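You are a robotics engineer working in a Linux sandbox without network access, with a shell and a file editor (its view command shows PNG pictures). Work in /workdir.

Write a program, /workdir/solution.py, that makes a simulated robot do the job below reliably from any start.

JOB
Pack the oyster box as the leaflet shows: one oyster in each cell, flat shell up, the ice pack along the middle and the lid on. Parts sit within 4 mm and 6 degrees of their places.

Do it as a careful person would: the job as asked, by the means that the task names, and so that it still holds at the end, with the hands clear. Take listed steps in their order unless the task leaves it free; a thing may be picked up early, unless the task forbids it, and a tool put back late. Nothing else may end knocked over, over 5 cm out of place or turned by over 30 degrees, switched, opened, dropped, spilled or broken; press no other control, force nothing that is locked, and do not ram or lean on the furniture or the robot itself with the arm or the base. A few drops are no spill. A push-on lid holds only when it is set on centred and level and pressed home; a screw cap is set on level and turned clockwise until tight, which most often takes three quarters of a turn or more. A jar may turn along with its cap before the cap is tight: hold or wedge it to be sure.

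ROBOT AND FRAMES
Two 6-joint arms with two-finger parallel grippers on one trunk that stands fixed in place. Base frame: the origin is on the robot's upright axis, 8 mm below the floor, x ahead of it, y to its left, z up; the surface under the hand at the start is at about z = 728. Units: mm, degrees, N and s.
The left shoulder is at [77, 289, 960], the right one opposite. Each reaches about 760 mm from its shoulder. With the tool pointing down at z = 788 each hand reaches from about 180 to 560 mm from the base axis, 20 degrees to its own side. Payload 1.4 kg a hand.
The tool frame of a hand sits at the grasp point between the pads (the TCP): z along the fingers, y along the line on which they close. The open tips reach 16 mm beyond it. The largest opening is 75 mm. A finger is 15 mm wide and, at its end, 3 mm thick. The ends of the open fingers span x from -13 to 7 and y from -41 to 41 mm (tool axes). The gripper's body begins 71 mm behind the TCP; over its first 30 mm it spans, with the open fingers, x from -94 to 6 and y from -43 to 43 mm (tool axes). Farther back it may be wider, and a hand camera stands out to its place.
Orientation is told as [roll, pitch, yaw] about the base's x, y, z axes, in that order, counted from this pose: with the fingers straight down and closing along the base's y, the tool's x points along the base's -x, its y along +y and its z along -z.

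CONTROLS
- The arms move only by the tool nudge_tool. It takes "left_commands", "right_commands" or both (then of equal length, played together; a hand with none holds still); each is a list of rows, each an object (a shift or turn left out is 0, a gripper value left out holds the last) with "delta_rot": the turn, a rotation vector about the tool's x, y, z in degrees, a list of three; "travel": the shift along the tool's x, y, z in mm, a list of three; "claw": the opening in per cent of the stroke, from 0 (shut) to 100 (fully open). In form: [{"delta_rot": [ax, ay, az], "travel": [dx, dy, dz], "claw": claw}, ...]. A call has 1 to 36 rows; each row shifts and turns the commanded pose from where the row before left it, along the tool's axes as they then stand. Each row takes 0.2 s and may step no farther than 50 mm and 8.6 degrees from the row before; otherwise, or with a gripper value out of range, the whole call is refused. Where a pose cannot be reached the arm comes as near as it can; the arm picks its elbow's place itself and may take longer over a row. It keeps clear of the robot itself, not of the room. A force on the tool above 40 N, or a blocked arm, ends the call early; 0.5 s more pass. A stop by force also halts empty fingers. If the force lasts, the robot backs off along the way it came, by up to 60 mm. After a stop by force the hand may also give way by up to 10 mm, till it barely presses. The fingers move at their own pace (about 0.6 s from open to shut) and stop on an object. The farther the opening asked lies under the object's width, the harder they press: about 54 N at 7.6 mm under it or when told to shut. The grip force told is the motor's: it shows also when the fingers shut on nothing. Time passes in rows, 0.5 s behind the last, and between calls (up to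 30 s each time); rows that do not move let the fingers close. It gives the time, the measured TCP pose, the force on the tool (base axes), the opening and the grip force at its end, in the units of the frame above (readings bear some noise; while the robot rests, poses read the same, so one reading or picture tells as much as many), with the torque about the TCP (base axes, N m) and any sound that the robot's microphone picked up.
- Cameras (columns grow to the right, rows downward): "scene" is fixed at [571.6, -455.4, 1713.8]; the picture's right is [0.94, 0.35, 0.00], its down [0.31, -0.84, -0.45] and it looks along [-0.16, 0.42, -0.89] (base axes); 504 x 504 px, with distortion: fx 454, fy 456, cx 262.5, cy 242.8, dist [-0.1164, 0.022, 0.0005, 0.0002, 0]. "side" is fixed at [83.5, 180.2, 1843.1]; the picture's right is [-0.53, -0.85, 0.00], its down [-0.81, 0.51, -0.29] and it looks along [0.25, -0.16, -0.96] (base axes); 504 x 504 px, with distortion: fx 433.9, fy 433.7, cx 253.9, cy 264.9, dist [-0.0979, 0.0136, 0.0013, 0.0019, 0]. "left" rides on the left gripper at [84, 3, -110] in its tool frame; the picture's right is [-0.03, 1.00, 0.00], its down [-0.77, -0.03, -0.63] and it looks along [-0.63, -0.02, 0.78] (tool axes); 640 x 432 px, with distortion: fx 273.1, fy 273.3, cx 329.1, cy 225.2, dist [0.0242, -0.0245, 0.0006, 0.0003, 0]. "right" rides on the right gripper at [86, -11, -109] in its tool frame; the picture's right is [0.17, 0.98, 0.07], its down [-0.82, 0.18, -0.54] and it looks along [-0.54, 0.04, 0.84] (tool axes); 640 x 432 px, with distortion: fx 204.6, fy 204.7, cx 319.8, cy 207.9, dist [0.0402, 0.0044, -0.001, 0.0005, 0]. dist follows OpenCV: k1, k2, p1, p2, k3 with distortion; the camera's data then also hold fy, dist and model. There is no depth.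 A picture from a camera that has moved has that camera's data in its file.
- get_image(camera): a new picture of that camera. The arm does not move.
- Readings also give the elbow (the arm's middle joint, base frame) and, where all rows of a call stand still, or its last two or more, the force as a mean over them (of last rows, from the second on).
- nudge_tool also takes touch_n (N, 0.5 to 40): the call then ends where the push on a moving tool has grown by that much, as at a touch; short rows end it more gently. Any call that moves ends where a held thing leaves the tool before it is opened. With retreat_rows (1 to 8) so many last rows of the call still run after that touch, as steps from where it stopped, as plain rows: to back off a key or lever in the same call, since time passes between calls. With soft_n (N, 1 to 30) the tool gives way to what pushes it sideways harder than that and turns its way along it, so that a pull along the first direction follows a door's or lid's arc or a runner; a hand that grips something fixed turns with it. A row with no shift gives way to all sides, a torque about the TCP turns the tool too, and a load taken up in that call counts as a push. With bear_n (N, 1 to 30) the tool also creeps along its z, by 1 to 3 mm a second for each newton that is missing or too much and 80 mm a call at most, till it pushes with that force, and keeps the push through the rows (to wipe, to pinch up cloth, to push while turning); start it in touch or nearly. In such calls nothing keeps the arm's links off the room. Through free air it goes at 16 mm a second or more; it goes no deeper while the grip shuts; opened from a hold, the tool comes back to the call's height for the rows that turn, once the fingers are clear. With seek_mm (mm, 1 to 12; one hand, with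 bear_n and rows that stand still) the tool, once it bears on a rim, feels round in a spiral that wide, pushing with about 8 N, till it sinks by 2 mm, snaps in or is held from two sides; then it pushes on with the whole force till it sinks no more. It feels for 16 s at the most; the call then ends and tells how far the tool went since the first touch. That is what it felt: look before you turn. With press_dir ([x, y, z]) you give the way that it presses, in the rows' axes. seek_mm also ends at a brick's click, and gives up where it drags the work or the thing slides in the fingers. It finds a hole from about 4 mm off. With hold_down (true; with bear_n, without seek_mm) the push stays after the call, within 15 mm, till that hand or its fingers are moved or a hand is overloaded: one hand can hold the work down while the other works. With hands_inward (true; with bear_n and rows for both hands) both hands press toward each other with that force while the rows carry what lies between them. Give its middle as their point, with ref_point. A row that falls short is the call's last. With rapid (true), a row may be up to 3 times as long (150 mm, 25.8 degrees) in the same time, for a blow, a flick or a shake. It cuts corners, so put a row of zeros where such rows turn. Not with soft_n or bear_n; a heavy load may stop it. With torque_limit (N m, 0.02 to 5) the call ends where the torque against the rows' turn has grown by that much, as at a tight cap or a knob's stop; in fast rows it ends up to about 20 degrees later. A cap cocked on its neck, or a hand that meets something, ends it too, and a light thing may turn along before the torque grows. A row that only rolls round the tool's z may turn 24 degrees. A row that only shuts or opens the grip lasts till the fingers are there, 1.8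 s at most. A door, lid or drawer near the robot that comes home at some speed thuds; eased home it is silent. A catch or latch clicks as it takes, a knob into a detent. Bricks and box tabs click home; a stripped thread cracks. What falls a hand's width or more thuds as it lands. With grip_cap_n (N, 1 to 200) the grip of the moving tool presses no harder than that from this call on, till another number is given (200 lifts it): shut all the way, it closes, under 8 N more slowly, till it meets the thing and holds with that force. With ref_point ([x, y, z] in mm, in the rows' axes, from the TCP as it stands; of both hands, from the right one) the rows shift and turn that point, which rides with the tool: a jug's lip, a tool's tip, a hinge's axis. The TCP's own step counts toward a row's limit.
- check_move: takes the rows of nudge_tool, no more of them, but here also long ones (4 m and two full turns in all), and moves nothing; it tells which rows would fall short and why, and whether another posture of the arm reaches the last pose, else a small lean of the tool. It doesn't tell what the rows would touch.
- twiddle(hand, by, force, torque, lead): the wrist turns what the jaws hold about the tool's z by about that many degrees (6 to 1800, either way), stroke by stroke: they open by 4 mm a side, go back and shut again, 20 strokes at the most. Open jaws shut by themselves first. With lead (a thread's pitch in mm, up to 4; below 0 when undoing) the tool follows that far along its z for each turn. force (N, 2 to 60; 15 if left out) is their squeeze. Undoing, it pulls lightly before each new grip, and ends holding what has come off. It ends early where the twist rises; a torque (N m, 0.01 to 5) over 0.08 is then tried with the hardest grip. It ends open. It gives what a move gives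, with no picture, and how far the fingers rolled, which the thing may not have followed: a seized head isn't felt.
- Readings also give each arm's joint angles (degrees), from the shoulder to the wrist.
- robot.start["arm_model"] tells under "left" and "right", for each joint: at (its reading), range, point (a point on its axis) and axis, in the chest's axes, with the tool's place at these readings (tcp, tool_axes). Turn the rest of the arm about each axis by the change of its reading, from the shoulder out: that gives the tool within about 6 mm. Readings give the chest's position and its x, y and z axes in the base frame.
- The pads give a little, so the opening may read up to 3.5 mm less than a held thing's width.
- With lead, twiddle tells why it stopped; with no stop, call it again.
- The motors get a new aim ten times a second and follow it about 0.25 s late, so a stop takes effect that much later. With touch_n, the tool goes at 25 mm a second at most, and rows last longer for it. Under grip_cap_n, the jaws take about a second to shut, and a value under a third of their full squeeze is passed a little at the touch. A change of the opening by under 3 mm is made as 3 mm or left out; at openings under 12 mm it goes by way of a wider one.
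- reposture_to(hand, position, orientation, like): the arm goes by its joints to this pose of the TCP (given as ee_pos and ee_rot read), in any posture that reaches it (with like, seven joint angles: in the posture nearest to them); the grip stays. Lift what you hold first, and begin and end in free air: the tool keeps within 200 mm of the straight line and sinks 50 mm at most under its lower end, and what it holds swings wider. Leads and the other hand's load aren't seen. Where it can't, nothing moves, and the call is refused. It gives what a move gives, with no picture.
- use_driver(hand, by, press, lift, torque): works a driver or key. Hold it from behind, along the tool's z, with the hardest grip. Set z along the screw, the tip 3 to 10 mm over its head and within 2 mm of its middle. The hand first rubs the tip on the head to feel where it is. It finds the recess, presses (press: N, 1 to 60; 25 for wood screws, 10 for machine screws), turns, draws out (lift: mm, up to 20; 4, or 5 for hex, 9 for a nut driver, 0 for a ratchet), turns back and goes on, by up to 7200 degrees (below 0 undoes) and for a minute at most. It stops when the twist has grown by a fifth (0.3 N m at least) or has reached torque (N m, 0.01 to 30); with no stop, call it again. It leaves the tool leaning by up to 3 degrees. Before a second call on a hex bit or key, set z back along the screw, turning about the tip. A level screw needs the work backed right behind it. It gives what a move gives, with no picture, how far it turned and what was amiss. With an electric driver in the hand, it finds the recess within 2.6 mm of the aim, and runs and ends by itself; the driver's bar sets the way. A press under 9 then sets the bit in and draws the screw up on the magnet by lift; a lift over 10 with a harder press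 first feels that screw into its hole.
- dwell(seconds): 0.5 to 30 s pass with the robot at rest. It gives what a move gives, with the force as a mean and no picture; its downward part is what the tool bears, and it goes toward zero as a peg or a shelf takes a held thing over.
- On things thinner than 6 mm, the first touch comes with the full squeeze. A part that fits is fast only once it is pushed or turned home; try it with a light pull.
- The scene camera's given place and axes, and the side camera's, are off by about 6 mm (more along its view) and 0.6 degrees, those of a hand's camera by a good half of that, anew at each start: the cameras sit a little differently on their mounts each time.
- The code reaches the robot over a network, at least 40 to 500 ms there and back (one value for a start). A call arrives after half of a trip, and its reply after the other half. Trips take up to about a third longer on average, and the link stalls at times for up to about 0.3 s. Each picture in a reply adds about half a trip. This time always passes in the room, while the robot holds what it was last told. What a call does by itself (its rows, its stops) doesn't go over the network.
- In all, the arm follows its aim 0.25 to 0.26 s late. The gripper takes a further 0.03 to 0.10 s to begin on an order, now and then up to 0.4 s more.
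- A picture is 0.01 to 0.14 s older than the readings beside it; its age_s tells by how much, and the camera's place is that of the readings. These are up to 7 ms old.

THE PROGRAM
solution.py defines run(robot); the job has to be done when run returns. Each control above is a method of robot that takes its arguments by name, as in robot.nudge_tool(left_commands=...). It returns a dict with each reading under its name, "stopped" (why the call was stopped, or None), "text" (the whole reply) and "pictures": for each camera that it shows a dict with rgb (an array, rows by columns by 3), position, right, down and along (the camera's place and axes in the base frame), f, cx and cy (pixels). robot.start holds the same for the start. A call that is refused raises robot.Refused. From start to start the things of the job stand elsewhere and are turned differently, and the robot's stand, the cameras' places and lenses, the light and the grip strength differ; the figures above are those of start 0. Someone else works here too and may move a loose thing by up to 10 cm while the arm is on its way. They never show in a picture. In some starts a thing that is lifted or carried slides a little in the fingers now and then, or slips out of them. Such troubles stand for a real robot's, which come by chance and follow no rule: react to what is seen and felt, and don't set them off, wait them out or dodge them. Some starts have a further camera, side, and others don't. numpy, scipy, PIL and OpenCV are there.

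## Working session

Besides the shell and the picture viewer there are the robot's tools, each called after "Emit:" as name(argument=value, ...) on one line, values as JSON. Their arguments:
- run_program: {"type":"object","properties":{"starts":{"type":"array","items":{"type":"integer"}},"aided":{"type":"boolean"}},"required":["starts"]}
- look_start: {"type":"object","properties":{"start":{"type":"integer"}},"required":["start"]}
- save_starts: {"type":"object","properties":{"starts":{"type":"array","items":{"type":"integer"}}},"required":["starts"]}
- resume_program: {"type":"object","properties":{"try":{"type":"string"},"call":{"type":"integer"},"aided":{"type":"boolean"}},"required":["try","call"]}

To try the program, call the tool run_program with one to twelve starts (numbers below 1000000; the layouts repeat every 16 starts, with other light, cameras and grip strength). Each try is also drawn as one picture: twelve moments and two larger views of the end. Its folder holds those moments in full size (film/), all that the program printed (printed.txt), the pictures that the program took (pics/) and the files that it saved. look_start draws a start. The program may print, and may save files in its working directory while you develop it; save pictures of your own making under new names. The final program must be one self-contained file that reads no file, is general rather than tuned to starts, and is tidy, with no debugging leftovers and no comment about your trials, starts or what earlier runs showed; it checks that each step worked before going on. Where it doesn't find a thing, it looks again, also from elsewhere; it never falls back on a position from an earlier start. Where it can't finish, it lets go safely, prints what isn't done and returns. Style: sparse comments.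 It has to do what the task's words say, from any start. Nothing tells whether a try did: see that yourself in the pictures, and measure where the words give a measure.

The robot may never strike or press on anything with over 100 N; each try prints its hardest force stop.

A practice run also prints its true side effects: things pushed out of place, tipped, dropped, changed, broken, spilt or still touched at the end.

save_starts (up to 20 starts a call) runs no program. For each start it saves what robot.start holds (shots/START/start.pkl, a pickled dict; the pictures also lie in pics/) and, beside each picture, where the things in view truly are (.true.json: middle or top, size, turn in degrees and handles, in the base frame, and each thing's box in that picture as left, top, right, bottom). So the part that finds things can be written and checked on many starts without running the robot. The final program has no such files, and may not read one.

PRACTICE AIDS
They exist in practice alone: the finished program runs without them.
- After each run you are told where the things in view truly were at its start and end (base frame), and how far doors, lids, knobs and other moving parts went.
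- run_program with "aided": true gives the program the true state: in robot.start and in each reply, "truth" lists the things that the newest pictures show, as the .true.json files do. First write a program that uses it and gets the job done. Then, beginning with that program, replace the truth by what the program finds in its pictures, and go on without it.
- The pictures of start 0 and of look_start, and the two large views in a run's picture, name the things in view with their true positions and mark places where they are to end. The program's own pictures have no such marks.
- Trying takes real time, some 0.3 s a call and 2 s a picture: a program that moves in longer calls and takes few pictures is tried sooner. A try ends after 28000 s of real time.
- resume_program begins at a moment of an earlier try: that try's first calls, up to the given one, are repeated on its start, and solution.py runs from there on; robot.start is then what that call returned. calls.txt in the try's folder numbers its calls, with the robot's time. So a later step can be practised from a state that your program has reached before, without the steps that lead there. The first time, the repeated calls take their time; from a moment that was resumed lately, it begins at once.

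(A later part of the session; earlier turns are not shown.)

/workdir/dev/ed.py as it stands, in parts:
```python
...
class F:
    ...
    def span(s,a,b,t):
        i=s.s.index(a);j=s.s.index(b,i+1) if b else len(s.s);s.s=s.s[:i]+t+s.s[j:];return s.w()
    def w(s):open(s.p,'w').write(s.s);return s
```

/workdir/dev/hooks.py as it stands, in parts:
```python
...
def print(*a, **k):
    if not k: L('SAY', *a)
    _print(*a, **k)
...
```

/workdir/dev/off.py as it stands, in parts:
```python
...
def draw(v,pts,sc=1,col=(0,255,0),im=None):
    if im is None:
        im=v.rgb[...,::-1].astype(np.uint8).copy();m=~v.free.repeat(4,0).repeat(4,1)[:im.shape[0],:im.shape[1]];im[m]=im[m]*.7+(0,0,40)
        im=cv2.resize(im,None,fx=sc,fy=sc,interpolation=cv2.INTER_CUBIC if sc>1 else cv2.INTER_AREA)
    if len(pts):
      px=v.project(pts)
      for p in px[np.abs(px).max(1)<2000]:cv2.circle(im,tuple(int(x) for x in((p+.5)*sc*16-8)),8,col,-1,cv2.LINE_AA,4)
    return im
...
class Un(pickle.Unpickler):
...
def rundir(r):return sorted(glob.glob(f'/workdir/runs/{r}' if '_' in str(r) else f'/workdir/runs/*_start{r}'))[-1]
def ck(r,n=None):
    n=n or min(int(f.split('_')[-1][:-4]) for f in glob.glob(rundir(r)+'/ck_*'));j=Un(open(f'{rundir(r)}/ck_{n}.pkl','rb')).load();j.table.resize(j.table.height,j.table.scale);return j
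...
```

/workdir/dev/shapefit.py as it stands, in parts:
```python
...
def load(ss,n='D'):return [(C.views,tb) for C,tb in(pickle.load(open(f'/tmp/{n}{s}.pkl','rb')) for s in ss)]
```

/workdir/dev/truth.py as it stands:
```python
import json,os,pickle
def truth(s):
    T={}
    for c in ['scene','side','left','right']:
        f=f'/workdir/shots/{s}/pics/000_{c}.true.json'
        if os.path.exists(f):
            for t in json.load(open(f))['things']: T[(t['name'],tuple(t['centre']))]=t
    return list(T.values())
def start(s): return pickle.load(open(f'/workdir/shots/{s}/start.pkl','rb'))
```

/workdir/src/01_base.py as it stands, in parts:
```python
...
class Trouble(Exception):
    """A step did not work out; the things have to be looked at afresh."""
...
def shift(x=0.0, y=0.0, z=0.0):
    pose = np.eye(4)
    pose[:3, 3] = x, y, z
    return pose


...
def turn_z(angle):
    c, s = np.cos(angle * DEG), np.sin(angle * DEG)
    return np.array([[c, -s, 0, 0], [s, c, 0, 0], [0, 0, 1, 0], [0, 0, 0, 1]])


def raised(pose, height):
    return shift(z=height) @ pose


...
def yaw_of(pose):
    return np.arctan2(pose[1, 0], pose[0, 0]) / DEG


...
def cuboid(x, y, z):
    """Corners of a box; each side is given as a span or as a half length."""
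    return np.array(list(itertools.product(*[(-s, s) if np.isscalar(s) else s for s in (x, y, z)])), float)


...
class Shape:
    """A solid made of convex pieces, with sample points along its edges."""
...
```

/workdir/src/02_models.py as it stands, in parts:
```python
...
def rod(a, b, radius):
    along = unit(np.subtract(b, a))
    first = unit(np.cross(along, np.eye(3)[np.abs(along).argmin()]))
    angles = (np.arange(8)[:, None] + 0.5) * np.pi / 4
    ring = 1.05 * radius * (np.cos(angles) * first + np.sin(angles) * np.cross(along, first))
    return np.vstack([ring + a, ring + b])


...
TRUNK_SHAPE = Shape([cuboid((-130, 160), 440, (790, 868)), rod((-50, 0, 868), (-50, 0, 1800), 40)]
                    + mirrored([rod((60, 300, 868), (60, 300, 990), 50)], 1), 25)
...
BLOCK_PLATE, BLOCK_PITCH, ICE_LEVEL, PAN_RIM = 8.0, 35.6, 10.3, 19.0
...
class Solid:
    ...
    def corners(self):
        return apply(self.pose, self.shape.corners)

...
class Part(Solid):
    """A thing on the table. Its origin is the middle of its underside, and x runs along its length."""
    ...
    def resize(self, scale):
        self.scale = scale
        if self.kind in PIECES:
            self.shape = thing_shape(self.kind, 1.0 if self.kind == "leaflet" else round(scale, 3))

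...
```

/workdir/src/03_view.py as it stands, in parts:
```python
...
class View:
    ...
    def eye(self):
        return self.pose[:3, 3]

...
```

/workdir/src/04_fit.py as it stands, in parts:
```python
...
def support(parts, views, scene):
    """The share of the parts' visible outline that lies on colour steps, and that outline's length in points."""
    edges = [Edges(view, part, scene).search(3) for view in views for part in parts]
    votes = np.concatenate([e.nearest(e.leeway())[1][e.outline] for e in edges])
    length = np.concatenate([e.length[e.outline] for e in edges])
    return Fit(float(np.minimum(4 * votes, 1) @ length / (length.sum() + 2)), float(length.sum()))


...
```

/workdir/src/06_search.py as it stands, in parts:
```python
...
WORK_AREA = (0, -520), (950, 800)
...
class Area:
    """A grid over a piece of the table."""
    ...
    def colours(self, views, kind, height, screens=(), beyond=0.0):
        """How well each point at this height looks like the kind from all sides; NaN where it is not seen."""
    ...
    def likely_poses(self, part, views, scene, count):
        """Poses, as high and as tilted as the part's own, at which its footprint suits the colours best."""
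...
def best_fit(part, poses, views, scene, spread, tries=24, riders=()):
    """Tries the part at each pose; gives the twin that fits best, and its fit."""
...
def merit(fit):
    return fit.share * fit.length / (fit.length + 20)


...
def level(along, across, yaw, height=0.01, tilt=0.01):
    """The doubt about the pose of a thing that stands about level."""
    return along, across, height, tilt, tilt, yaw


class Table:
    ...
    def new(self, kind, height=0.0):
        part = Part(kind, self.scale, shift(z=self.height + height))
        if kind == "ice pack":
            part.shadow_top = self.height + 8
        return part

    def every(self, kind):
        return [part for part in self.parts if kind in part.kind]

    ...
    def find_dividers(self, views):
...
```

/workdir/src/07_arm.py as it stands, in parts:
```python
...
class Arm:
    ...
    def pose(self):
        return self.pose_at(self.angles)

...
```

```bash
cd /workdir; cat src/04_fit.py dev/off.py; cat dev/t_div.py
```

```text
# ---------------------------------------------------------------- fitting shapes to edges

def ramp(value, zero, one):
    return np.clip((value - zero) / (one - zero), 0, 1)


def likeness(kind, colour):
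    """How well colours suit a kind of thing, from 0 to 1."""
    red, green, blue = np.moveaxis(colour.astype(np.float32) + 8, -1, 0)
    warmth = np.log(red / blue)
    if kind == "fingers":
        return 0.6 + 0.4 * ramp(np.maximum(red, blue), 130, 80)
    if kind == "ice pack":
        return ramp(warmth, 0.08, -0.2) * (0.25 + 0.75 * ramp(green, 0.9 * TABLE_GREEN, 1.45 * TABLE_GREEN))
    if kind == "ice":
        return ramp(np.abs(warmth - 0.03), 0.4, 0.25) * ramp(blue, 85, 115)
    if kind == "oyster":
        return ramp(warmth, -0.1, 0.15) * ramp(np.log(red / green), 0.32, 0.2) * ramp(blue, 165, 110)
    if kind in ("block", "leaflet"):
        return ramp(warmth, -0.4, -0.1)
    return ramp(warmth, -0.1, 0.4)


class Edges:
    """The edge points of a part that a view can see."""

    def __init__(self, view, part, scene):
        shape = part.shape
        toward = unit(apply(inverse(part.pose), view.eye) - shape.points)
        first, second = (np.sum(toward * normal, 1) for normal in shape.faces)
        outline = first * second < 0
        lit = apply(part.pose, shape.points)[:, 2] > part.shadow_top
        chosen = np.flatnonzero((outline | (shape.sharp & (first > 0.05) & (second > 0.05))) & lit)
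        lifted = apply(part.pose, shape.points[chosen] + 0.6 * toward[chosen])
        chosen = chosen[view.sees(lifted, [part] + [other for other in scene if other is not part])]
        self.view, self.part, self.local, self.outline = view, part, shape.points[chosen], outline[chosen]
        self.points = apply(part.pose, self.local)
        self.pixels = view.project(self.points)
        along = view.project(apply(part.pose, self.local + shape.tangents[chosen])) - self.pixels
        self.length = np.clip(np.linalg.norm(along, axis=1), 0, 1.5)
        self.along = unit(along)
        outward = view.project(apply(part.pose, self.local + sum(n[chosen] for n in shape.faces))) - self.pixels
        normals = self.along[:, ::-1] * [1, -1]
        self.normals = normals * np.where(np.sum(normals * outward, 1) < 0, -1, 1)[:, None]
        self.slopes = view.slopes(self.points, self.normals)
        self.offsets = self.weights = np.zeros((0, 5))

    def search(self, reach):
        """Finds the strongest colour steps across each edge point, up to this many mm away."""
        if not len(self.points):
            return self
        half = int(np.clip(reach * np.linalg.norm(self.slopes, axis=1).max(), 2, 40)) + 3
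        steps = np.arange(-half, half + 0.1, 0.5)
        grid = self.pixels[:, None] + steps[:, None] * self.normals[:, None]
        image = self.view.rgb.astype(np.float32)
        colour = sum(sample(image, grid + k * self.along[:, None]) for k in (-1.5, -0.5, 0.5, 1.5)) / 4
        change = np.linalg.norm(gaussian_filter1d(colour, 1.2, axis=1, order=1), axis=2)
        change *= 200 / (colour.max(2) + 60)
        before, after = np.roll(change, 1, 1), np.roll(change, -1, 1)
        peak = (change > before) & (change >= after) & self.view.contains(grid) & (np.abs(steps) <= half - 2)
        suits = likeness(self.part.kind, colour)
        inner, outer = np.roll(suits, 3, 1), np.roll(suits, -3, 1)
        fitting = np.where(self.outline[:, None], inner * np.clip(0.5 + inner - outer, 0, 1), 0.5 * inner * outer)
        strength = peak * fitting * change ** 2 / (change ** 2 + 16)
        best = np.argsort(-strength, 1)[:, :5]
        refined = steps + 0.25 * (after - before) / np.maximum(2 * change - before - after, 1e-6) * peak
        self.offsets, self.weights = np.take_along_axis(refined, best, 1), np.take_along_axis(strength, best, 1)
        return self

    def jacobian(self, frame):
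        """Pixels along the normals per unit of a twist in this frame."""
        slopes = self.slopes @ frame[:3, :3]
        return np.c_[slopes, np.cross(apply(inverse(frame), self.points), slopes) * DEG]

    def leeway(self):
        """By how many pixels the true outline may miss that of the shape."""
        millimetre = np.linalg.norm(self.slopes, axis=1, keepdims=True)
        return np.maximum(1.3, {"oyster": 2.2, "ice pack": 0.9 * millimetre}.get(self.part.kind, 0))

    def nearest(self, width):
        return nearest_steps(self.offsets, self.weights, np.zeros(len(self.offsets)), width)


def nearest_steps(offsets, weights, moved, width):
    votes = weights * np.exp(-0.5 * np.minimum(((offsets - moved[..., None]) / width) ** 2, 60))
    return offsets[np.arange(len(offsets)), votes.argmax(-1)], votes.max(-1)


def best_twist(edges, frame, spread, guess, tries):
    """The twist in a frame that puts the most edge points on colour steps, given a prior around guess."""
    jacobian = np.vstack([e.jacobian(frame) for e in edges]) * spread
    offsets, weights = np.vstack([e.offsets for e in edges]), np.vstack([e.weights * e.length[:, None] for e in edges])
    stride = len(offsets) * tries // 24000 + 1
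    jacobian, offsets, weights = jacobian[::stride], offsets[::stride], weights[::stride] * stride
    centre = guess / spread
    x = np.zeros((tries, 6))
    x[1:] = centre + np.random.default_rng(0).normal(size=(tries - 1, 6))
    widest = max(1.5, 0.4 * np.sqrt(np.mean(np.sum(jacobian ** 2, 1)))) if tries > 1 else 1.2
    for width in np.geomspace(widest, 0.7, 8):
        target, votes = nearest_steps(offsets, weights, x @ jacobian.T, width)
        weighted = jacobian.T * (votes / width ** 2)[:, None]
        x = np.linalg.solve(weighted @ jacobian + np.eye(6), weighted @ target[..., None] + centre[:, None])[..., 0]
    votes = nearest_steps(offsets, weights, x @ jacobian.T, 0.9)[1]
    return x[np.argmax(votes.sum(1) - 0.7 * np.sum((x - centre) ** 2, 1))] * spread


Fit = namedtuple("Fit", "share length")


def support(parts, views, scene):
    """The share of the parts' visible outline that lies on colour steps, and that outline's length in points."""
    edges = [Edges(view, part, scene).search(3) for view in views for part in parts]
    votes = np.concatenate([e.nearest(e.leeway())[1][e.outline] for e in edges])
    length = np.concatenate([e.length[e.outline] for e in edges])
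    return Fit(float(np.minimum(4 * votes, 1) @ length / (length.sum() + 2)), float(length.sum()))


def align(part, views, scene, spread, tries=40, riders=()):
    """Moves the part and its riders onto their edges; spread is the doubt about its pose, in its own axes."""
    spread, prior = np.array(spread, float), part.pose
    reach = 2.5 * (spread[:3].max() + spread[3:].max() * DEG * part.shape.radius * 0.7)
    scene = [other for other in scene if other is not part] + [part, *riders]
    for count, distance in ((tries, reach), (1, 3)):
        edges = [Edges(view, each, scene).search(distance) for view in views for each in (part, *riders)]
        if sum(len(e.points) for e in edges) < 8:
            return Fit(0.0, 0.0)
        twist = best_twist(edges, part.pose, spread, to_twist(inverse(part.pose) @ prior), count)
        part.move(part.pose @ from_twist(twist), riders)
    return support([part, *riders], views, scene)


def register(view, parts, scene, spread, tries=30):
    """Corrects the view's camera pose so that parts of known pose lie on their edges."""
    spread, prior = np.array(spread, float), view.pose
    reach = 2.5 * (spread[2] + spread[3] * DEG * np.linalg.norm(parts[0].middle - view.eye))
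    for count, distance in ((tries, reach), (1, 3)):
        edges = [Edges(view, part, scene).search(distance) for part in parts]
        if sum(len(e.points) for e in edges) >= 20:
            twist = best_twist(edges, view.pose, spread, to_twist(inverse(prior) @ view.pose), count)
            view.pose = view.pose @ inverse(from_twist(twist))


class Pattern:
    """The growth rings on the oysters' flat shells. They tell a pose even where the outline is too dark to see."""

    def __init__(self, oysters, views, scene):
        shape = oysters[0].shape
        grid = np.dstack(np.meshgrid(*[np.arange(a, b, 1.2) for a, b in zip(shape.low[:2], shape.high)], indexing="ij"))
        roof = shape.planes[shape.planes[:, 2] > 0.1]
        self.points = np.dstack([grid, np.min(-(grid @ roof[:, :2].T + roof[:, 3]) / roof[:, 2], -1)])
        self.top = covers(shape.corners, grid, 2.5)
        sights = [(part.pose, view, [other for other in scene if other is not part])
                  for part in oysters for view in sorted(views, key=lambda view: view.grain(part.middle))[:4]]
        self.learn(sights)
        self.learn([(self.match(pose, view, rest, level(1.5, 1, 1.5))[0], view, rest) for pose, view, rest in sights])

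    def learn(self, sights):
        self.marks = sum(self.relief(view, pose[None], self.seen(view, pose, rest))[0] for pose, view, rest in sights)

    def seen(self, view, pose, scene):
        seen = view.sees(apply(pose, self.points.reshape(-1, 3)), scene).reshape(self.top.shape)
        return self.top & (cv2.erode(seen.astype(np.uint8), np.ones((3, 3))) > 0)

    def relief(self, view, poses, mask):
        """The fine changes of brightness over the top, for each of these poses."""
        def blurred(values, width):
            return gaussian_filter(values * mask, (0, width, width)) / (gaussian_filter(1.0 * mask, width) + 1e-6)

        points = self.points @ poses[:, None, :3, :3].swapaxes(2, 3) + poses[:, None, None, :3, 3]
        brightness = np.log(sample(view.rgb.mean(2).astype(np.float32), view.project(points)) + 10)
        fine = blurred(brightness, 0.7) - blurred(brightness, 2.5)
        return mask * fine / np.sqrt(blurred(fine ** 2, 4) + 1e-4)

    def match(self, pose, view, scene, spread):
        """The pose nearby at which the rings agree best with the view, and how well, up to 1."""
        random = np.random.default_rng(0)
        centre, scatter, best = np.zeros(6), np.eye(6), 0.0
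        for count in (500, 200, 100, 100, 100, 100, 100):
            mask = self.seen(view, pose @ from_twist(centre * spread), scene)
            if mask.sum() < 300:
                return pose, 0.0
            tries = random.multivariate_normal(centre, scatter, count)
            marks = self.relief(view, pose @ [from_twist(twist) for twist in tries * spread], mask)[:, mask]
            agreement = unit(marks) @ unit(self.marks[mask])
            elite = np.argsort(0.004 * np.sum(tries ** 2, 1) - agreement)[:12]
            centre, best = tries[elite].mean(0), agreement[elite[0]]
            scatter = np.cov(tries[elite].T) + 0.08 * scatter
        return pose @ from_twist(centre * spread), best


def recognise(part, views, scene, spread, tries=40, riders=()):
    """Like align, but by the part's pattern if that is known and shows; such a fit counts for more."""
    if part.pattern:
        view = min(views, key=lambda view: view.grain(part.middle))
        pose, agreement = part.pattern.match(part.pose, view, scene, spread)
        if agreement > 0.45:
            part.pose = pose
            return Fit(1 + agreement, 100.0)
    return align(part, views, scene, spread, tries, riders)


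def edge_equations(views, parts, scene, width):
    """Normal equations for a twist of each view and for a twist and a growth in per cent of each part."""
    size = 6 * len(views) + 7 * len(parts)
    matrix, vector = np.zeros((size, size)), np.zeros(size)
    for (i, view), (j, part) in itertools.product(enumerate(views), enumerate(parts)):
        edges = Edges(view, part, scene).search(3 * width)
        offsets, votes = edges.nearest(width)
        growth = np.sum(edges.slopes * (edges.points - part.pose[:3, 3]), 1) / 100
        jacobian = np.c_[-edges.jacobian(view.pose), edges.jacobian(part.pose), growth]
        weighted = jacobian.T * votes * edges.length / width ** 2
        index = np.r_[6 * i + np.arange(6), 6 * len(views) + 7 * j + np.arange(7)]
        matrix[np.ix_(index, index)] += weighted @ jacobian
        vector[index] += weighted @ offsets
    return matrix, vector
"""offline helpers: exec all of src, load surveys"""
import glob,pickle,sys,os,time,types
for _f in sorted(glob.glob('/workdir/src/*.py')):exec(compile(open(_f).read(),_f,'exec'))
np.set_printoptions(precision=2,suppress=True,linewidth=200)
from truth import start,truth
from mont import mont
def wrap(a,p=360):return (a+p/2)%p-p/2
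def survey(s):
    D,st=pickle.load(open(glob.glob(f'/workdir/runs/00[78]_start{s}/survey.pkl')[0],'rb'))
    r=types.SimpleNamespace(start=st);arms=[Arm(r,h) for h in SHOULDER];V=[]
    for d in D:
        v=View.__new__(View);v.__dict__.update(d);v.arm=arms[d['arm']=='right'];V.append(v)
    return arms,V
def draw(v,pts,sc=1,col=(0,255,0),im=None):
    if im is None:
        im=v.rgb[...,::-1].astype(np.uint8).copy();m=~v.free.repeat(4,0).repeat(4,1)[:im.shape[0],:im.shape[1]];im[m]=im[m]*.7+(0,0,40)
        im=cv2.resize(im,None,fx=sc,fy=sc,interpolation=cv2.INTER_CUBIC if sc>1 else cv2.INTER_AREA)
    if len(pts):
      px=v.project(pts)
      for p in px[np.abs(px).max(1)<2000]:cv2.circle(im,tuple(int(x) for x in((p+.5)*sc*16-8)),8,col,-1,cv2.LINE_AA,4)
    return im
def show(v,parts,sc=1):return draw(v,np.vstack([Edges(v,p,parts).points for p in parts]),sc)
def rect(v,T,xr,yr,res):
    X,Y=np.meshgrid(np.arange(xr[0],xr[1],res),np.arange(yr[1],yr[0],-res))
    px=v.project(apply(T,np.stack([X,Y,0*X],-1)));im=sample(v.rgb,px)[...,::-1].copy();im[~v.contains(px)]=0
    return im
def crop(v,part,scene,n=240,pad=1.25,dots=True):
    px=v.project(apply(part.pose,part.shape.corners));c=(px.max(0)+px.min(0))/2;sc=n/min(np.ptp(px,axis=0).max()*pad,700)
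    M=np.array([[sc,0,n/2-sc*c[0]],[0,sc,n/2-sc*c[1]]]);im=cv2.warpAffine(draw(v,[]),M,(n,n),flags=cv2.INTER_CUBIC)
    if dots:
      for p in Edges(v,part,scene).pixels:cv2.circle(im,tuple(int(x) for x in(M@[*p,1])*16),10,(0,255,0),-1,cv2.LINE_AA,4)
    return im
KIND={'oyster box':'box','cupped oyster':'oyster','box lid':'lid','divider block':'block'}
def true_parts(s):
    out={}
    for s2 in(s%16,s%16+16):
        for t in truth(s2):
            k=KIND.get(t['name'],t['name'])
            if not any(np.linalg.norm(p[:2,3]-t['centre'][:2])<8 for p in out.get(k,[])):out.setdefault(k,[]).append(shift(*t['centre'][:2],t['foot_top_z'][0])@turn_z(t['yaw']+(-90 if k=='oyster' else 0)))
            if k=='box':out['k']=(t['size'][0]+t['size'][1])/474
    return out
Solid.berth=0;Part.pattern=None;Part.shadow_top=-1
class Un(pickle.Unpickler):
    def find_class(s,m,n):return globals()[n] if m=='sol_dev' else super().find_class(m,n)
def rundir(r):return sorted(glob.glob(f'/workdir/runs/{r}' if '_' in str(r) else f'/workdir/runs/*_start{r}'))[-1]
def ck(r,n=None):
    n=n or min(int(f.split('_')[-1][:-4]) for f in glob.glob(rundir(r)+'/ck_*'));j=Un(open(f'{rundir(r)}/ck_{n}.pkl','rb')).load();j.table.resize(j.table.height,j.table.scale);return j
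def stream(r,name):
    f=open(f'{rundir(r)}/{name}.pkl','rb')
    while True:
        try:yield Un(f).load()
        except EOFError:return
def aligns(r):
    for n,k,kind,a,b,V,sc,sp in stream(r,'aligns'):
        for v in V:v.rgb=cv2.imdecode(v.rgb,1)[...,::-1].copy()
        yield n,Part(kind,k,a),Part(kind,k,b),V,[Part(x,k,p) for x,p in sc],sp
def _ss(s,d):s.__dict__.update(d);s.__dict__.setdefault('failed_grasps',())
Part.__setstate__=_ss
from off import *
def level(x,y,a,z=.01):return (x,y,z,.01,.01,a)
ims=[]
for s in map(int,sys.argv[1:]):
    C,tb=pickle.load(open(f'/tmp/D{s}.pkl','rb'));tb.resize(tb.height,tb.scale);V=C.views;T=true_parts(s);A=Area((0,-520),(950,800),5);t=time.time();k=tb.scale
    B=T['box'][0];G=B@turn_z(180*round((yaw_of(tb.parts[0].pose)-yaw_of(B))/180))@inverse(tb.parts[0].pose)
    def rep(p,f):
        Q=G@p.pose
        d=min([(np.linalg.norm(X[:2,3]-Q[:2,3]),(inverse(X)@Q)[:3,3],wrap(yaw_of(Q)-yaw_of(X),360 if p.kind=='oyster' else 180)) for X in T.get(p.kind,[Q])],key=lambda x:x[0])
        print(p.kind[:4],'%.2f %3.0f'%f,'(%.0f %.0f %.0f'%tuple(d[1]),'%.1f)'%d[2],end=' | ')
    print(s,end=' ')
    rep(tb.parts[2],support(tb.parts[2],V,tb.parts))
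    R=[]
    for X in A.likely_poses(tb.new('dividers',BLOCK_PLATE),V,tb.parts,2):
      for flip in(0,180):
        Y=X@turn_z(flip)
        D=[tb.new(kind).at(Y@shift(0,y*k*BLOCK_PITCH)) for kind,y in(('long divider',-1),('short divider',0),('short divider',1))]
        F=[]
        for i,d in enumerate(D):
            sc=tb.parts+D[:i]+D[i+1:]
            D[i],f=best_fit(d,[d.pose]+[d.pose@shift(0,-12,-BLOCK_PLATE*k)]*(i==0),V,sc,level(10,6,3),40);F.append(f)
        R.append((sum(map(merit,F)),D,F))
    print(np.array([r[0] for r in R]),end=' ')
    _,D,F=max(R,key=lambda r:r[0]);tb.parts+=D
    for d in D:rep(d,align(d,V,tb.parts,level(4,2,1)))
    b=tb.new('block').at(D[1].pose@shift(z=-BLOCK_PLATE*k));rep(b,align(b,V,tb.parts,level(6,1,1)));tb.parts.append(b)
    print('t %.1f'%(time.time()-t),flush=True)
    pickle.dump((C,tb),open(f'/tmp/F{s}.pkl','wb'))
```

```bash
cd /workdir; cat src/05_calibrate.py; cat dev/mont.py; cat > dev/t61.py <<'E'
from off import *
r=sys.argv[1]
V=Un(open(rundir(r)+'/views.pkl','rb')).load()
for v in V:v.rgb=cv2.imdecode(v.rgb,1)[...,::-1].copy()
j=ck(r);print(len(V),[a.gains for a in j.arms],j.table.scale,j.table.height)
for p in j.table.parts:print(p.kind,p.pose[:3,3],yaw_of(p.pose))
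ims=[draw(V[i],[],0.6) for i in (3,4,5,6,7,9)]
cv2.imwrite('/workdir/v/a.png',np.vstack([np.hstack(ims[:3]),np.hstack(ims[3:])]))
E
cd dev; export OMP_NUM_THREADS=1 OPENBLAS_NUM_THREADS=1; python3 t61.py 023_start61
```

```text
# ---------------------------------------------------------------- calibrating the arms from their own pictures

def trim_camera(arm, views):
    """Finds where the camera really sits, from the outline of the open fingers, and evens out its colours."""
    lens = arm.lens
    lens.rgb, lens.pose = np.median([view.rgb for view in views], 0), arm.stated_mount
    register(lens, [Part("fingers", 1.0, np.eye(4))], [], (2.3, 2.3, 4.4, 0.15, 0.15, 0.2), 80)
    pixels = np.vstack([view.rgb[:200:4, ::4].reshape(-1, 3) for view in views]) + 1.0
    white = np.median(pixels[(pixels.min(1) > 0.75 * pixels.max(1)) & (pixels[:, 1] > 100)], 0)
    blue = np.median(pixels[pixels[:, 2] > 1.45 * pixels[:, 0]], 0)
    arm.mount, arm.gains = lens.pose, np.diag(white[1] / white * (TABLE_GREEN - 8) / blue[1])
    lens.mask([Solid(hand_shape(STROKE), np.eye(4))], 3)
    for view in views:
        view.rgb, view.free = cv2.transform(view.rgb, arm.gains), lens.free


def matched_rays(views):
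    """For each feature found in two views: their numbers and the ray to it in each."""
    sift = cv2.SIFT_create(contrastThreshold=0.02, enable_precise_upscale=True)
    features, matches = [], []
    for view in views:
        points, descriptors = sift.detectAndCompute(cv2.cvtColor(view.rgb, cv2.COLOR_RGB2GRAY), None)
        pixels = np.array([point.pt for point in points])
        usable = view.contains(pixels)
        descriptors = np.sqrt(descriptors / (descriptors.sum(1, keepdims=True) + 1e-6))
        features.append((view.rays(pixels)[usable], descriptors[usable]))
    for i, j in itertools.combinations(range(len(views)), 2):
        similarity = features[i][1] @ features[j][1].T
        if min(similarity.shape) < 12 or np.linalg.norm(views[i].eye - views[j].eye) < 20:
            continue
        partner = similarity.argmax(1)
        second, first = np.sort(np.partition(similarity, -2)[:, -2:]).T
        good = (1 - first < 0.64 * (1 - second)) & (similarity.argmax(0)[partner] == np.arange(len(partner)))
        if good.sum() < 12:
            continue
        a, b = features[i][0][good], features[j][0][partner[good]]
        agree = cv2.findEssentialMat(a[:, :2] / a[:, 2:], b[:, :2] / b[:, 2:], np.eye(3), cv2.USAC_FAST, 0.99,
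                                     PIXEL, 300)[1]
        if agree is not None and agree.sum() >= 12:
            agree = agree[:, 0] > 0
            matches.append((np.full(agree.sum(), i), np.full(agree.sum(), j), a[agree], b[agree]))
    return [np.concatenate(column) for column in zip(*matches)]


def feature_equations(views, matches, width):
    """Normal equations for the twists of the views that make matched rays meet."""
    i, j, a, b = matches
    poses = np.array([view.pose for view in views])
    axes, baseline = poses[:, :3, :3], poses[j, :3, 3] - poses[i, :3, 3]
    a, b = np.einsum("nij,nj->ni", axes[i], a), np.einsum("nij,nj->ni", axes[j], b)
    size = PIXEL * np.sqrt(np.sum(np.cross(baseline, a) ** 2 + np.cross(baseline, b) ** 2, 1, keepdims=True))
    miss = np.sum(baseline * np.cross(a, b), 1, keepdims=True) / size
    by_place = np.cross(a, b) / size - miss * baseline / np.sum(baseline ** 2, 1, keepdims=True)
    blocks = ((i, -by_place), (i, np.cross(a, np.cross(b, baseline)) * DEG / size),
              (j, by_place), (j, np.cross(b, np.cross(baseline, a)) * DEG / size))
    weight = 0.5 / width / (1 + (miss / width) ** 2)
    values = weight * np.hstack([np.einsum("ni,nij->nj", block, axes[k]) for k, block in blocks])
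    columns = np.c_[6 * i[:, None] + np.arange(6), 6 * j[:, None] + np.arange(6)]
    jacobian = csr_matrix((values.ravel(), columns.ravel(), 12 * np.arange(len(i) + 1)), (len(i), 6 * len(views)))
    return (jacobian.T @ jacobian).toarray(), -jacobian.T @ (weight * miss)[:, 0]


def balance_matrix():
    """Weighs errors by how far they move the hand in the middle of its reach, where the readings are nearly right."""
    misses = [true_links("left", nudge, MID_POSTURE)[-1] - forward("left", MID_POSTURE)
              for nudge in 0.01 * np.eye(24).reshape(24, 4, 6)]
    rows = np.vstack([np.array(misses)[:, :3, 3].T * 100 / 1.2, (np.eye(24)[0] + np.eye(24)[17]) / 0.4])
    return rows.T @ rows


class Calibration:
    """Adjusts the arms' errors until their pictures agree with each other and with the things' shapes."""

    def __init__(self, arms, views):
        self.arms, self.views, self.matches = arms, views, matched_rays(views)
        self.wobble, self.balance = np.zeros((len(views), 6)), block_diag(*[balance_matrix()] * 2)
        self.place_views()

    def camera(self, k, errors):
        view = self.views[k]
        return true_links(view.arm.side, errors, view.q, view.lag)[-1] @ view.arm.mount @ from_twist(self.wobble[k])

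    def place_views(self):
        for k, view in enumerate(self.views):
            view.pose = self.camera(k, view.arm.errors)

    def influence(self):
        """Twists of the views per unit of each arm's errors and of each view's own wobble."""
        by_errors = np.zeros((len(self.views), 6, 2, 24))
        for k, view in enumerate(self.views):
            for n, nudge in enumerate(0.01 * np.eye(24).reshape(24, 4, 6)):
                m = inverse(view.pose) @ self.camera(k, view.arm.errors + nudge)
                by_errors[k, :, self.arms.index(view.arm), n] = 100 * np.r_[m[:3, 3], m[[2, 0, 1], [1, 2, 0]] / DEG]
        return np.c_[by_errors.reshape(-1, 48), np.eye(self.wobble.size)]

    def step(self, width, table=None, parts=()):
        """One round; the parts stand level on the table, whose height and scale are adjusted too."""
        count = self.wobble.size
        matrix, vector = edge_equations(self.views, parts, table.parts if parts else [], 1.5 * width)
        feature_matrix, feature_vector = feature_equations(self.views, self.matches, width)
        matrix[:count, :count] += feature_matrix
        vector[:count] += feature_vector
        shared = np.vstack([np.zeros((count, 2))] + [np.eye(7)[:, [2, 6]]] * len(parts))
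        influence = np.c_[block_diag(self.influence(), *[np.eye(7)[:, [0, 1, 5]]] * len(parts)), shared]
        loose = np.zeros(3 * len(parts) + 2)
        now = np.r_[np.ravel([arm.errors - ERROR_MEAN for arm in self.arms]), self.wobble.ravel(), loose]
        spread = np.r_[np.ravel([ERROR_SPREAD] * 2), np.tile(np.repeat([0.3, 0.06], 3), len(self.views)), loose + 20]
        matrix, vector = influence.T @ matrix @ influence + np.diag(spread ** -2), influence.T @ vector - now / spread ** 2
        matrix[:48, :48] += self.balance
        vector[:48] -= self.balance @ np.ravel([arm.errors for arm in self.arms])
        change = np.linalg.solve(matrix, vector)
        for arm, errors in zip(self.arms, change[:48].reshape(2, 4, 6)):
            arm.errors = arm.errors + errors
        self.wobble += change[48:48 + count].reshape(-1, 6)
        self.place_views()
        for part, (x, y, yaw) in zip(parts, change[48 + count:-2].reshape(-1, 3)):
            part.pose = part.pose @ shift(x, y) @ turn_z(yaw)
        if parts:
            table.resize(table.height + change[-2], table.scale * (1 + change[-1] / 100))
import sys,cv2,numpy as np
def mont(files,out,cols=2,scale=1.0):
    ims=[cv2.imread(f) if isinstance(f,str) else f for f in files]
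    ims=[cv2.resize(i,None,fx=scale,fy=scale,interpolation=cv2.INTER_CUBIC if scale>1 else cv2.INTER_AREA) for i in ims]
    h=max(i.shape[0] for i in ims);w=max(i.shape[1] for i in ims)
    rows=(len(ims)+cols-1)//cols
    M=np.zeros((rows*h,cols*w,3),np.uint8)
    for k,i in enumerate(ims):
        M[k//cols*h:k//cols*h+i.shape[0],k%cols*w:k%cols*w+i.shape[1]]=i
    cv2.imwrite(out,M)
if __name__=='__main__':
    mont(sys.argv[4:],sys.argv[1],int(sys.argv[2]),float(sys.argv[3]))
37 [array([[1.02, 0.  , 0.  ],
       [0.  , 1.1 , 0.  ],
       [0.  , 0.  , 1.23]]), array([[0.93, 0.  , 0.  ],
       [0.  , 0.96, 0.  ],
       [0.  , 0.  , 0.99]])] 0.9512191733821147 720.9706700741473
lid [168.86 579.46 720.97] 99.41682285645454
box [305.45 250.62 720.94] 8.622861152986793
ice pack [565.44 -27.63 720.97] 95.01149607090181
leaflet [670.81 239.56 720.97] -71.42662299833644
oyster [398.63 -17.89 731.27] -158.62889317100107
oyster [440.16 -67.17 731.27] 38.83231104193528
oyster [ 342.45 -105.79  731.27] -63.53018916197771
oyster [ 350.86 -202.06  731.27] 8.388261537141636
oyster [309.01 -20.7  731.27] 162.4555003302365
oyster [ 471.58 -123.19  731.27] -147.3282620832343
long divider [421.04 281.54 720.97] 99.54986384332213
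short divider [401.37 265.73 728.58] 98.47844379183793
short divider [348.38 259.55 728.58] 101.32914640060677
block [395.61 265.5  720.97] 97.89377411483513
pan [386.5  -90.64 720.97] 22.306205749511715
```

View /workdir/v/a.png

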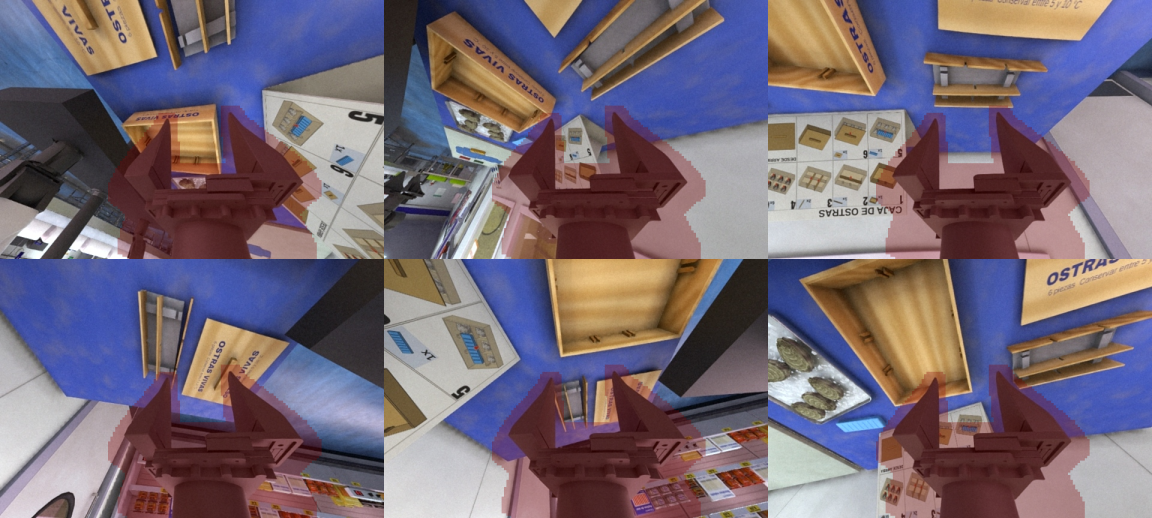

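```bash
cd /workdir/dev; cat > t61.py <<'E'
from off import *
def views(r):
    V=Un(open(rundir(r)+'/views.pkl','rb')).load()
    for v in V:v.rgb=cv2.imdecode(v.rgb,1)[...,::-1].copy()
    return V
if __name__=='__main__':
  ims=[]
  for r in sys.argv[1:]:
    V=views(r);j=ck(r);tb=j.table
    for n,parts in((24,tb.parts[:4]),(len(V),tb.parts[:10])):
        g=tb.new('dividers',BLOCK_PLATE*tb.scale);A=Area(*WORK_AREA,5)
        print(r,n,[(p[:2,3].round(),round(yaw_of(p))) for p in A.likely_poses(g,V[:n],parts,4)])
        c=A.colours(V[:n],'dividers',g.corners[:,2].max()-2,parts,0.5)
        im=np.dstack([np.nan_to_num(c)*255]*3);im[np.isnan(c)]=(0,0,120);ims.append(cv2.resize(im.astype(np.uint8),None,fx=2,fy=2,interpolation=0))
  cv2.imwrite('/workdir/v/a.png',np.vstack([np.hstack(ims[i:i+2]) for i in range(0,len(ims),2)]))
E
export OMP_NUM_THREADS=1 OPENBLAS_NUM_THREADS=1; python3 t61.py 023_start61 017_start45; grep -n dividers ../src/02_models.py
```

```text
023_start61 24 [(array([ 70., 250.]), 88), (array([370., 580.]), 100), (array([390., 265.]), 100), (array([220., 240.]), 100)]
023_start61 37 [(array([ 75., 245.]), 96), (array([390., 265.]), 100), (array([ 70., 305.]), 88), (array([220., 240.]), 100)]
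017_start45 24 [(array([380., 570.]), 100), (array([345., 570.]), 100), (array([ 80., 245.]), 92), (array([395., 265.]), 100)]
017_start45 29 [(array([395., 265.]), 100), (array([ 80., 235.]), 92), (array([230., 235.]), 100), (array([295., 185.]), 8)]
74:    "dividers": [cuboid(105, 42, (0, 36))],
```

View /workdir/v/a.png

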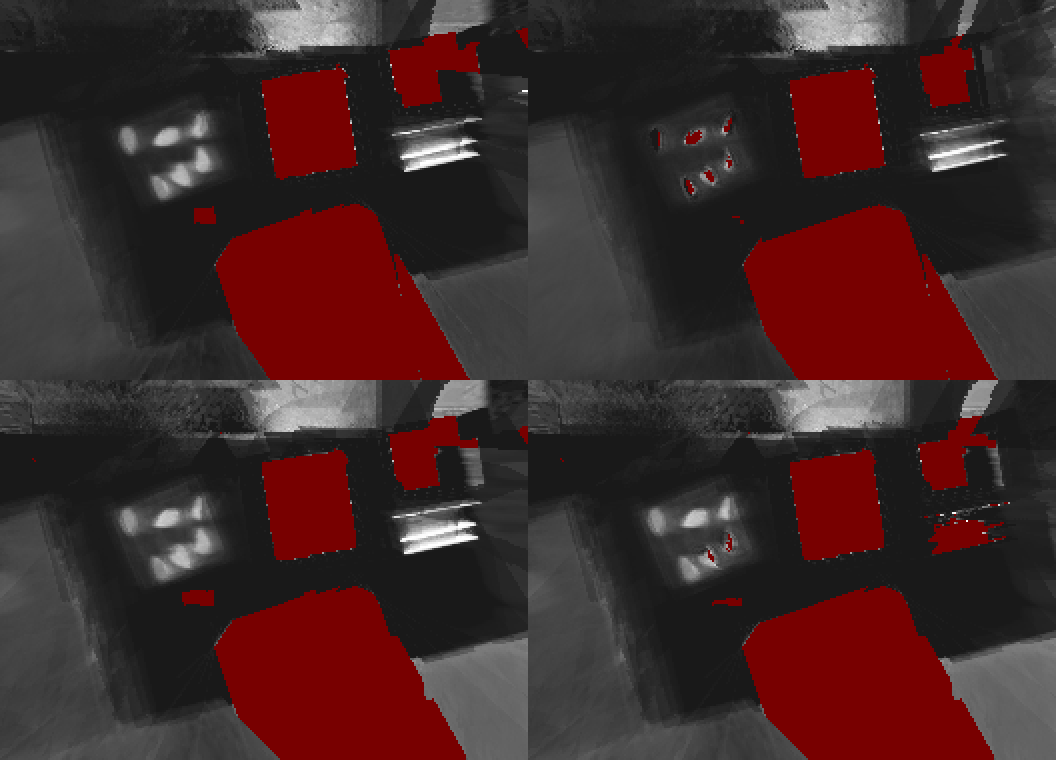

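```bash
cd /workdir/dev; grep -n "TRUNK" ../src/0[1-7]*.py; sed -n 60,136p ../src/02_models.py; cat ed.py; ls ../runs/*/views.pkl | wc -l
```

```text
../src/02_models.py:41:TRUNK_SHAPE = Shape([cuboid((-130, 160), 440, (790, 868)), rod((-50, 0, 868), (-50, 0, 1800), 40)]
def oyster_pieces():
    angles = np.arange(16) * np.pi / 8
    x, y = 41.3 * np.cos(angles), 24.8 * np.sin(angles) * (1 - 0.3 * np.cos(angles))
    rings = (0, 0.4), (8, 0.8), (19.7, 1), (25.6 + 0.025 * x, 0.7)
    return [np.vstack([np.c_[x * size + 0.7, y * size - 0.1, z + 0 * x] for z, size in rings])]


PIECES = {
    "fingers": finger_pieces(STROKE),
    "box": box_pieces(),
    "long divider": [cuboid(122, 2, (0, 20)), cuboid(38.5, 2, (0, 40))] + mirrored([cuboid((43.5, 122), 2, (0, 40))], 0),
    "short divider": [cuboid(101, 2, (20, 40))] + mirrored([cuboid((2.5, 101), 2, (0, 40))], 0),
    "block": [cuboid(99.6, 46.8, (0, BLOCK_PLATE))]
             + mirrored([cuboid((67, 83), y, (BLOCK_PLATE, 20.3)) for y in ((3, 32.6), (38.6, 46.8))], 0, 1),
    "dividers": [cuboid(105, 42, (0, 36))],
    "oyster": oyster_pieces(),
    "ice pack": [np.vstack([cuboid(82.5, 24.5, (2.5, 15.5)), cuboid(80, 27, (2.5, 15.5)), cuboid(80, 24.5, (0, 18))])],
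    "lid": [cuboid(122, 101, (0, LID_PLUG)), cuboid(129, 108, (LID_PLUG, LID_TOP)), cuboid(59.5, 7.7, (LID_TOP, 28.7))],
    "leaflet": [prism([(-110, 0), (110, 0), (68, 248)], 210)[:, [1, 0, 2]]],
}


def pan_pieces(x, y):
    return mirrored([cuboid((x - 8, x), y, (0, PAN_RIM))], 0) + mirrored([cuboid(x, (y - 8, y), (0, PAN_RIM))], 1)


@lru_cache(None)
def thing_shape(kind, scale):
    return Shape([piece * scale for piece in PIECES[kind]], {"leaflet": 10, "fingers": 2}.get(kind, 4))


class Solid:
    def __init__(self, shape, pose, berth=0.0):
        self.shape, self.pose, self.berth = shape, pose, berth

    @property
    def middle(self):
        return apply(self.pose, self.shape.middle)

    @property
    def corners(self):
        return apply(self.pose, self.shape.corners)

    def clearance(self, other, enough=30.0):
        """Roughly the distance between two solids; negative where they overlap."""
        least = enough
        if np.linalg.norm(self.middle - other.middle) < self.shape.radius + other.shape.radius + enough:
            for a, b in ((self, other), (other, self)):
                points = apply(inverse(b.pose) @ a.pose, a.shape.surface)
                points = points[np.all((points > b.shape.low - enough) & (points < b.shape.high + enough), 1)]
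                if len(points):
                    least = min(least, b.shape.distance(points).min())
        return least


class Part(Solid):
    """A thing on the table. Its origin is the middle of its underside, and x runs along its length."""

    def __init__(self, kind, scale, pose=None):
        super().__init__(None, pose)
        self.kind, self.pattern, self.shadow_top, self.failed_grasps = kind, None, -np.inf, ()
        self.resize(scale)

    def resize(self, scale):
        self.scale = scale
        if self.kind in PIECES:
            self.shape = thing_shape(self.kind, 1.0 if self.kind == "leaflet" else round(scale, 3))

    def move(self, pose, riders=()):
        change = pose @ inverse(self.pose)
        for each in (self, *riders):
            each.pose = from_twist(to_twist(change @ each.pose))

    def at(self, pose):
        twin = copy(self)
        twin.pose = pose
        return twin
"""small editing helper"""
import glob
class F:
    def __init__(s,n):s.p=glob.glob(f'/workdir/src/{n:02d}_*.py')[0] if isinstance(n,int) else '/workdir/dev/'+n;s.s=open(s.p).read()
    def r(s,a,b,n=1):
        assert s.s.count(a)==n or(n==0 and a in s.s),(s.p,a,s.s.count(a));s.s=s.s.replace(a,b);return s.w()
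    def span(s,a,b,t):
        i=s.s.index(a);j=s.s.index(b,i+1) if b else len(s.s);s.s=s.s[:i]+t+s.s[j:];return s.w()
    def w(s):open(s.p,'w').write(s.s);return s
37
```

```bash
cd /workdir/dev; cp -r ../src old/src_023; python3 - <<'E'
from ed import F
F(8).r("TRUNK = Solid(TRUNK_SHAPE, np.eye(4))\n","")
f=F(2);f.r("TRUNK_SHAPE = Shape([cuboid((-130, 160), 440, (790, 868)), rod((-50, 0, 868), (-50, 0, 1800), 40)])\n","")
f.s+='''

TRUNK = Solid(Shape([cuboid((-130, 160), 440, (790, 868)), rod((-50, 0, 868), (-50, 0, 1800), 40)]), np.eye(4))
''';f.w()
f=F(6)
f.r("points[seen] + beyond * (points[seen] - view.eye), screens)","points[seen] + beyond * (points[seen] - view.eye), [*screens, TRUNK])")
f.r("colours = np.nan_to_num(colours - 0.5).astype(np.float32)","colours = np.nan_to_num(colours - 0.5, nan=-0.25).astype(np.float32)")
f.span("    def find_dividers","    def find_oysters",'''    def find_dividers(self, views):
        """The three dividers and their block. The long one may stand beside the block."""
        group, rows = self.new("dividers", BLOCK_PLATE * self.scale), []
        for pose, yaw in itertools.product(Area(*WORK_AREA, 5).likely_poses(group, views, self.parts, 3), (0, 180)):
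            row = [Part(kind, self.scale, pose @ turn_z(yaw) @ shift(y=slot * BLOCK_PITCH * self.scale))
                   for kind, slot in (("long divider", -1), ("short divider", 0), ("short divider", 1))]
            merits = []
            for k, part in enumerate(row):
                beside_block = [part.pose @ shift(0, -12, -BLOCK_PLATE * self.scale)] * (k == 0)
                row[k], fit = best_fit(part, [part.pose] + beside_block, views, self.parts + row[:k] + row[k + 1:],
                                       level(10, 6, 3), 60)
                merits.append(merit(fit))
            rows.append((merits, row))
        merits, row = max(rows, key=lambda entry: sum(entry[0]))
        if min(merits) < 0.55:
            raise Trouble("the dividers were not found")
        return row + [Part("block", self.scale, raised(row[1].pose, -BLOCK_PLATE * self.scale))]

''')
E
cat > t_rank.py <<'E'
from t61 import *
import off
for d in sorted(glob.glob('/workdir/runs/*/views.pkl'))[int(sys.argv[1])::2]:
    r=d.split('/')[-2]
    try:V=views(r);j=ck(r)
    except Exception as e:continue
    tb=j.table;out=[];T={k:tb.every(k) for k in('lid','box','ice pack','leaflet','block','oyster')}
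    def rank(poses,true):
        return [next((i for i,p in enumerate(poses) if np.linalg.norm((p-t.pose)[:2,3])<(40 if t.kind!='oyster' else 15)),99) for t in true]
    W=V[:24];sc=[]
    for k,A in(('lid',Area(*WORK_AREA,5)),('box',Area(*WORK_AREA)),('ice pack',Area(*WORK_AREA)),('leaflet',Area((450, -300), (1000, 700), 10))):
        out.append(rank(A.likely_poses(tb.new(k),W,sc,5),T[k])[0]);sc=sc+T[k]
    g=tb.new('dividers',BLOCK_PLATE*tb.scale)
    out.append(rank(Area(*WORK_AREA,5).likely_poses(g,W,sc,5),T['block'])[0])
    out.append(max(rank(Area(*WORK_AREA,4).likely_poses(tb.new('oyster',ICE_LEVEL),W,sc,14),T['oyster'])))
    ms=[];m0=off.merit
    def sp(x):
        ms.append(x);return __builtins__.min(x) if 0 else min(x)
    res=[]
    for VV,s in((W,sc),(V,sc+T['oyster'])):
        t2=copy(tb);t2.parts=s
        try:row=t2.find_dividers(VV);res.append('%.0f/%.2f'%(max(np.linalg.norm((a.pose-b.pose)[:3,3]) for a,b in zip(row,tb.every('divider'))),min(merit(support([p],VV,s+row[:3])) for p in row[:3])))
        except Trouble:res.append('none')
    print(r,*out,*res,end='; ',flush=True)
E
export OMP_NUM_THREADS=1 OPENBLAS_NUM_THREADS=1; (timeout 560 python3 t_rank.py 0 > /tmp/r0 2>&1 &  timeout 560 python3 t_rank.py 1 > /tmp/r1 2>&1; wait); cat /tmp/r0 /tmp/r1 | sed 's/_start/_/g'
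```

```text
017_33 0 0 0 0 0 5 1/0.88 0/0.91; 017_37 1 0 0 0 0 5 1/0.92 0/0.93; 017_43 0 0 0 0 0 8 1/0.90 0/0.85; 018_38 0 0 0 0 0 5 0/0.93 0/0.94; 018_42 0 0 0 0 0 5 1/0.92 0/0.95; 019_38 0 0 0 0 0 5 0/0.94 0/0.94; 020_38 0 0 0 0 0 5 1/0.93 1/0.91; 020_43 0 0 0 0 0 8 1/0.90 2/0.92; 020_46 0 0 0 0 0 5 0/0.93 0/0.95; 021_44 0 0 0 0 0 6 5/0.83 0/0.92; 021_49 0 0 0 0 0 6 0/0.89 0/0.91; 021_52 0 0 0 0 0 5 0/0.94 0/0.94; 022_53 1 0 0 0 0 5 0/0.92 0/0.91; 022_55 0 0 0 0 0 5 6/0.93 0/0.93; 022_57 0 0 0 0 0 5 0/0.94 0/0.94; 023_42 0 0 0 0 0 5 6/0.79 0/0.94; 023_54 0 0 0 0 0 5 0/0.93 0/0.94; 023_61 0 0 0 0 2 5 326/0.92 6/0.23; x022_42 0 0 0 0 0 5 4/0.82 0/0.94; 017_36 0 0 0 0 0 5 1/0.93 0/0.93; 017_39 0 0 0 0 0 5 5/0.92 0/0.85; 017_45 0 0 0 0 0 5 0/0.92 0/0.93; 018_39 0 0 0 0 0 5 5/0.92 5/0.85; 018_43 0 0 0 0 0 8 1/0.90 1/0.84; 019_42 0 0 0 0 0 5 1/0.90 0/0.94; 020_42 0 0 0 0 0 5 20/0.85 0/0.93; 020_44 0 0 0 0 0 5 3/0.72 0/0.91; 020_47 0 0 0 0 0 5 5/0.74 2/0.91; 021_48 0 0 0 0 0 5 1/0.92 0/0.93; 021_51 0 0 0 0 0 5 0/0.93 0/0.91; 022_44 0 0 0 0 0 5 1/0.91 0/0.92; 022_54 0 0 0 0 0 5 0/0.93 0/0.94; 022_56 0 0 0 0 0 5 4/0.82 0/0.92; 022_58 0 0 0 0 0 5 7/0.81 0/0.92; 023_44 0 0 0 0 0 5 18/0.63 1/0.92; 023_60 0 0 0 0 0 5 2/0.93 0/0.95; 023_62 0 0 0 0 0 5 0/0.92 0/0.93; Traceback (most recent call last):
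  File "<stdin>", line 3, in <module>
  File "/workdir/dev/ed.py", line 6, in r
    assert s.s.count(a)==n or(n==0 and a in s.s),(s.p,a,s.s.count(a));s.s=s.s.replace(a,b);return s.w()
           ^^^^^^^^^^^^^^^^^^^^^^^^^^^^^^^^^^^^^
AssertionError: ('/workdir/src/02_models.py', 'TRUNK_SHAPE = Shape([cuboid((-130, 160), 440, (790, 868)), rod((-50, 0, 868), (-50, 0, 1800), 40)])\n', 0)
```

```bash
cd /workdir/dev; grep -n "GRIP\|SAY\|PUT" ../runs/023_start62/out.txt | cut -d: -f2- | cut -c1-110 | head -40
```

```text
80 t209  GRIP left long divider [599. 389. 730.] x0 p10 r0 to [450. 105. 728.]
90 t263  PUT long divider
115 t316  GRIP left short divider [635. 381. 730.] x23 p5 r8 to [419.  77. 728.]
124 t340  PUT short divider
149 t392  GRIP left lid [451. 436. 722.] x0 p-5 r0 to [427. 436. 722.]
162 t433  GRIP left block [635. 381. 722.] x77 p-10 r0 to [587. 357. 722.]
179 t463  GRIP left short divider [620. 341. 730.] x23 p0 r4 to [484. 129. 728.]
190 t483  PUT short divider
195 t496 SAY Trying again: the box is not where it was.
219 t566  PUT short divider
229 t597 SAY Trying again: the short divider caught on something.
235 t614  PUT short divider
247 t648 SAY Trying again: the short divider caught on something.
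252 t664  PUT short divider
262 t693 SAY Trying again: the short divider caught on something.
267 t709  PUT short divider
280 t738 SAY Trying again: one end of the short divider caught on the rim.
285 t751  PUT short divider
297 t783 SAY Trying again: the short divider caught on something.
302 t801  PUT short divider
311 t828 SAY Trying again: the short divider caught on something.
317 t846  PUT short divider
330 t879 SAY Trying again: the short divider caught on something.
336 t899  PUT short divider
344 t923 SAY Trying again: the left arm does not reach there.
349 t938  PUT short divider
361 t970 SAY Trying again: the short divider caught on something.
366 t983  PUT short divider
377 t1013 SAY Trying again: the short divider caught on something.
378 t1016 PUT short divider
```

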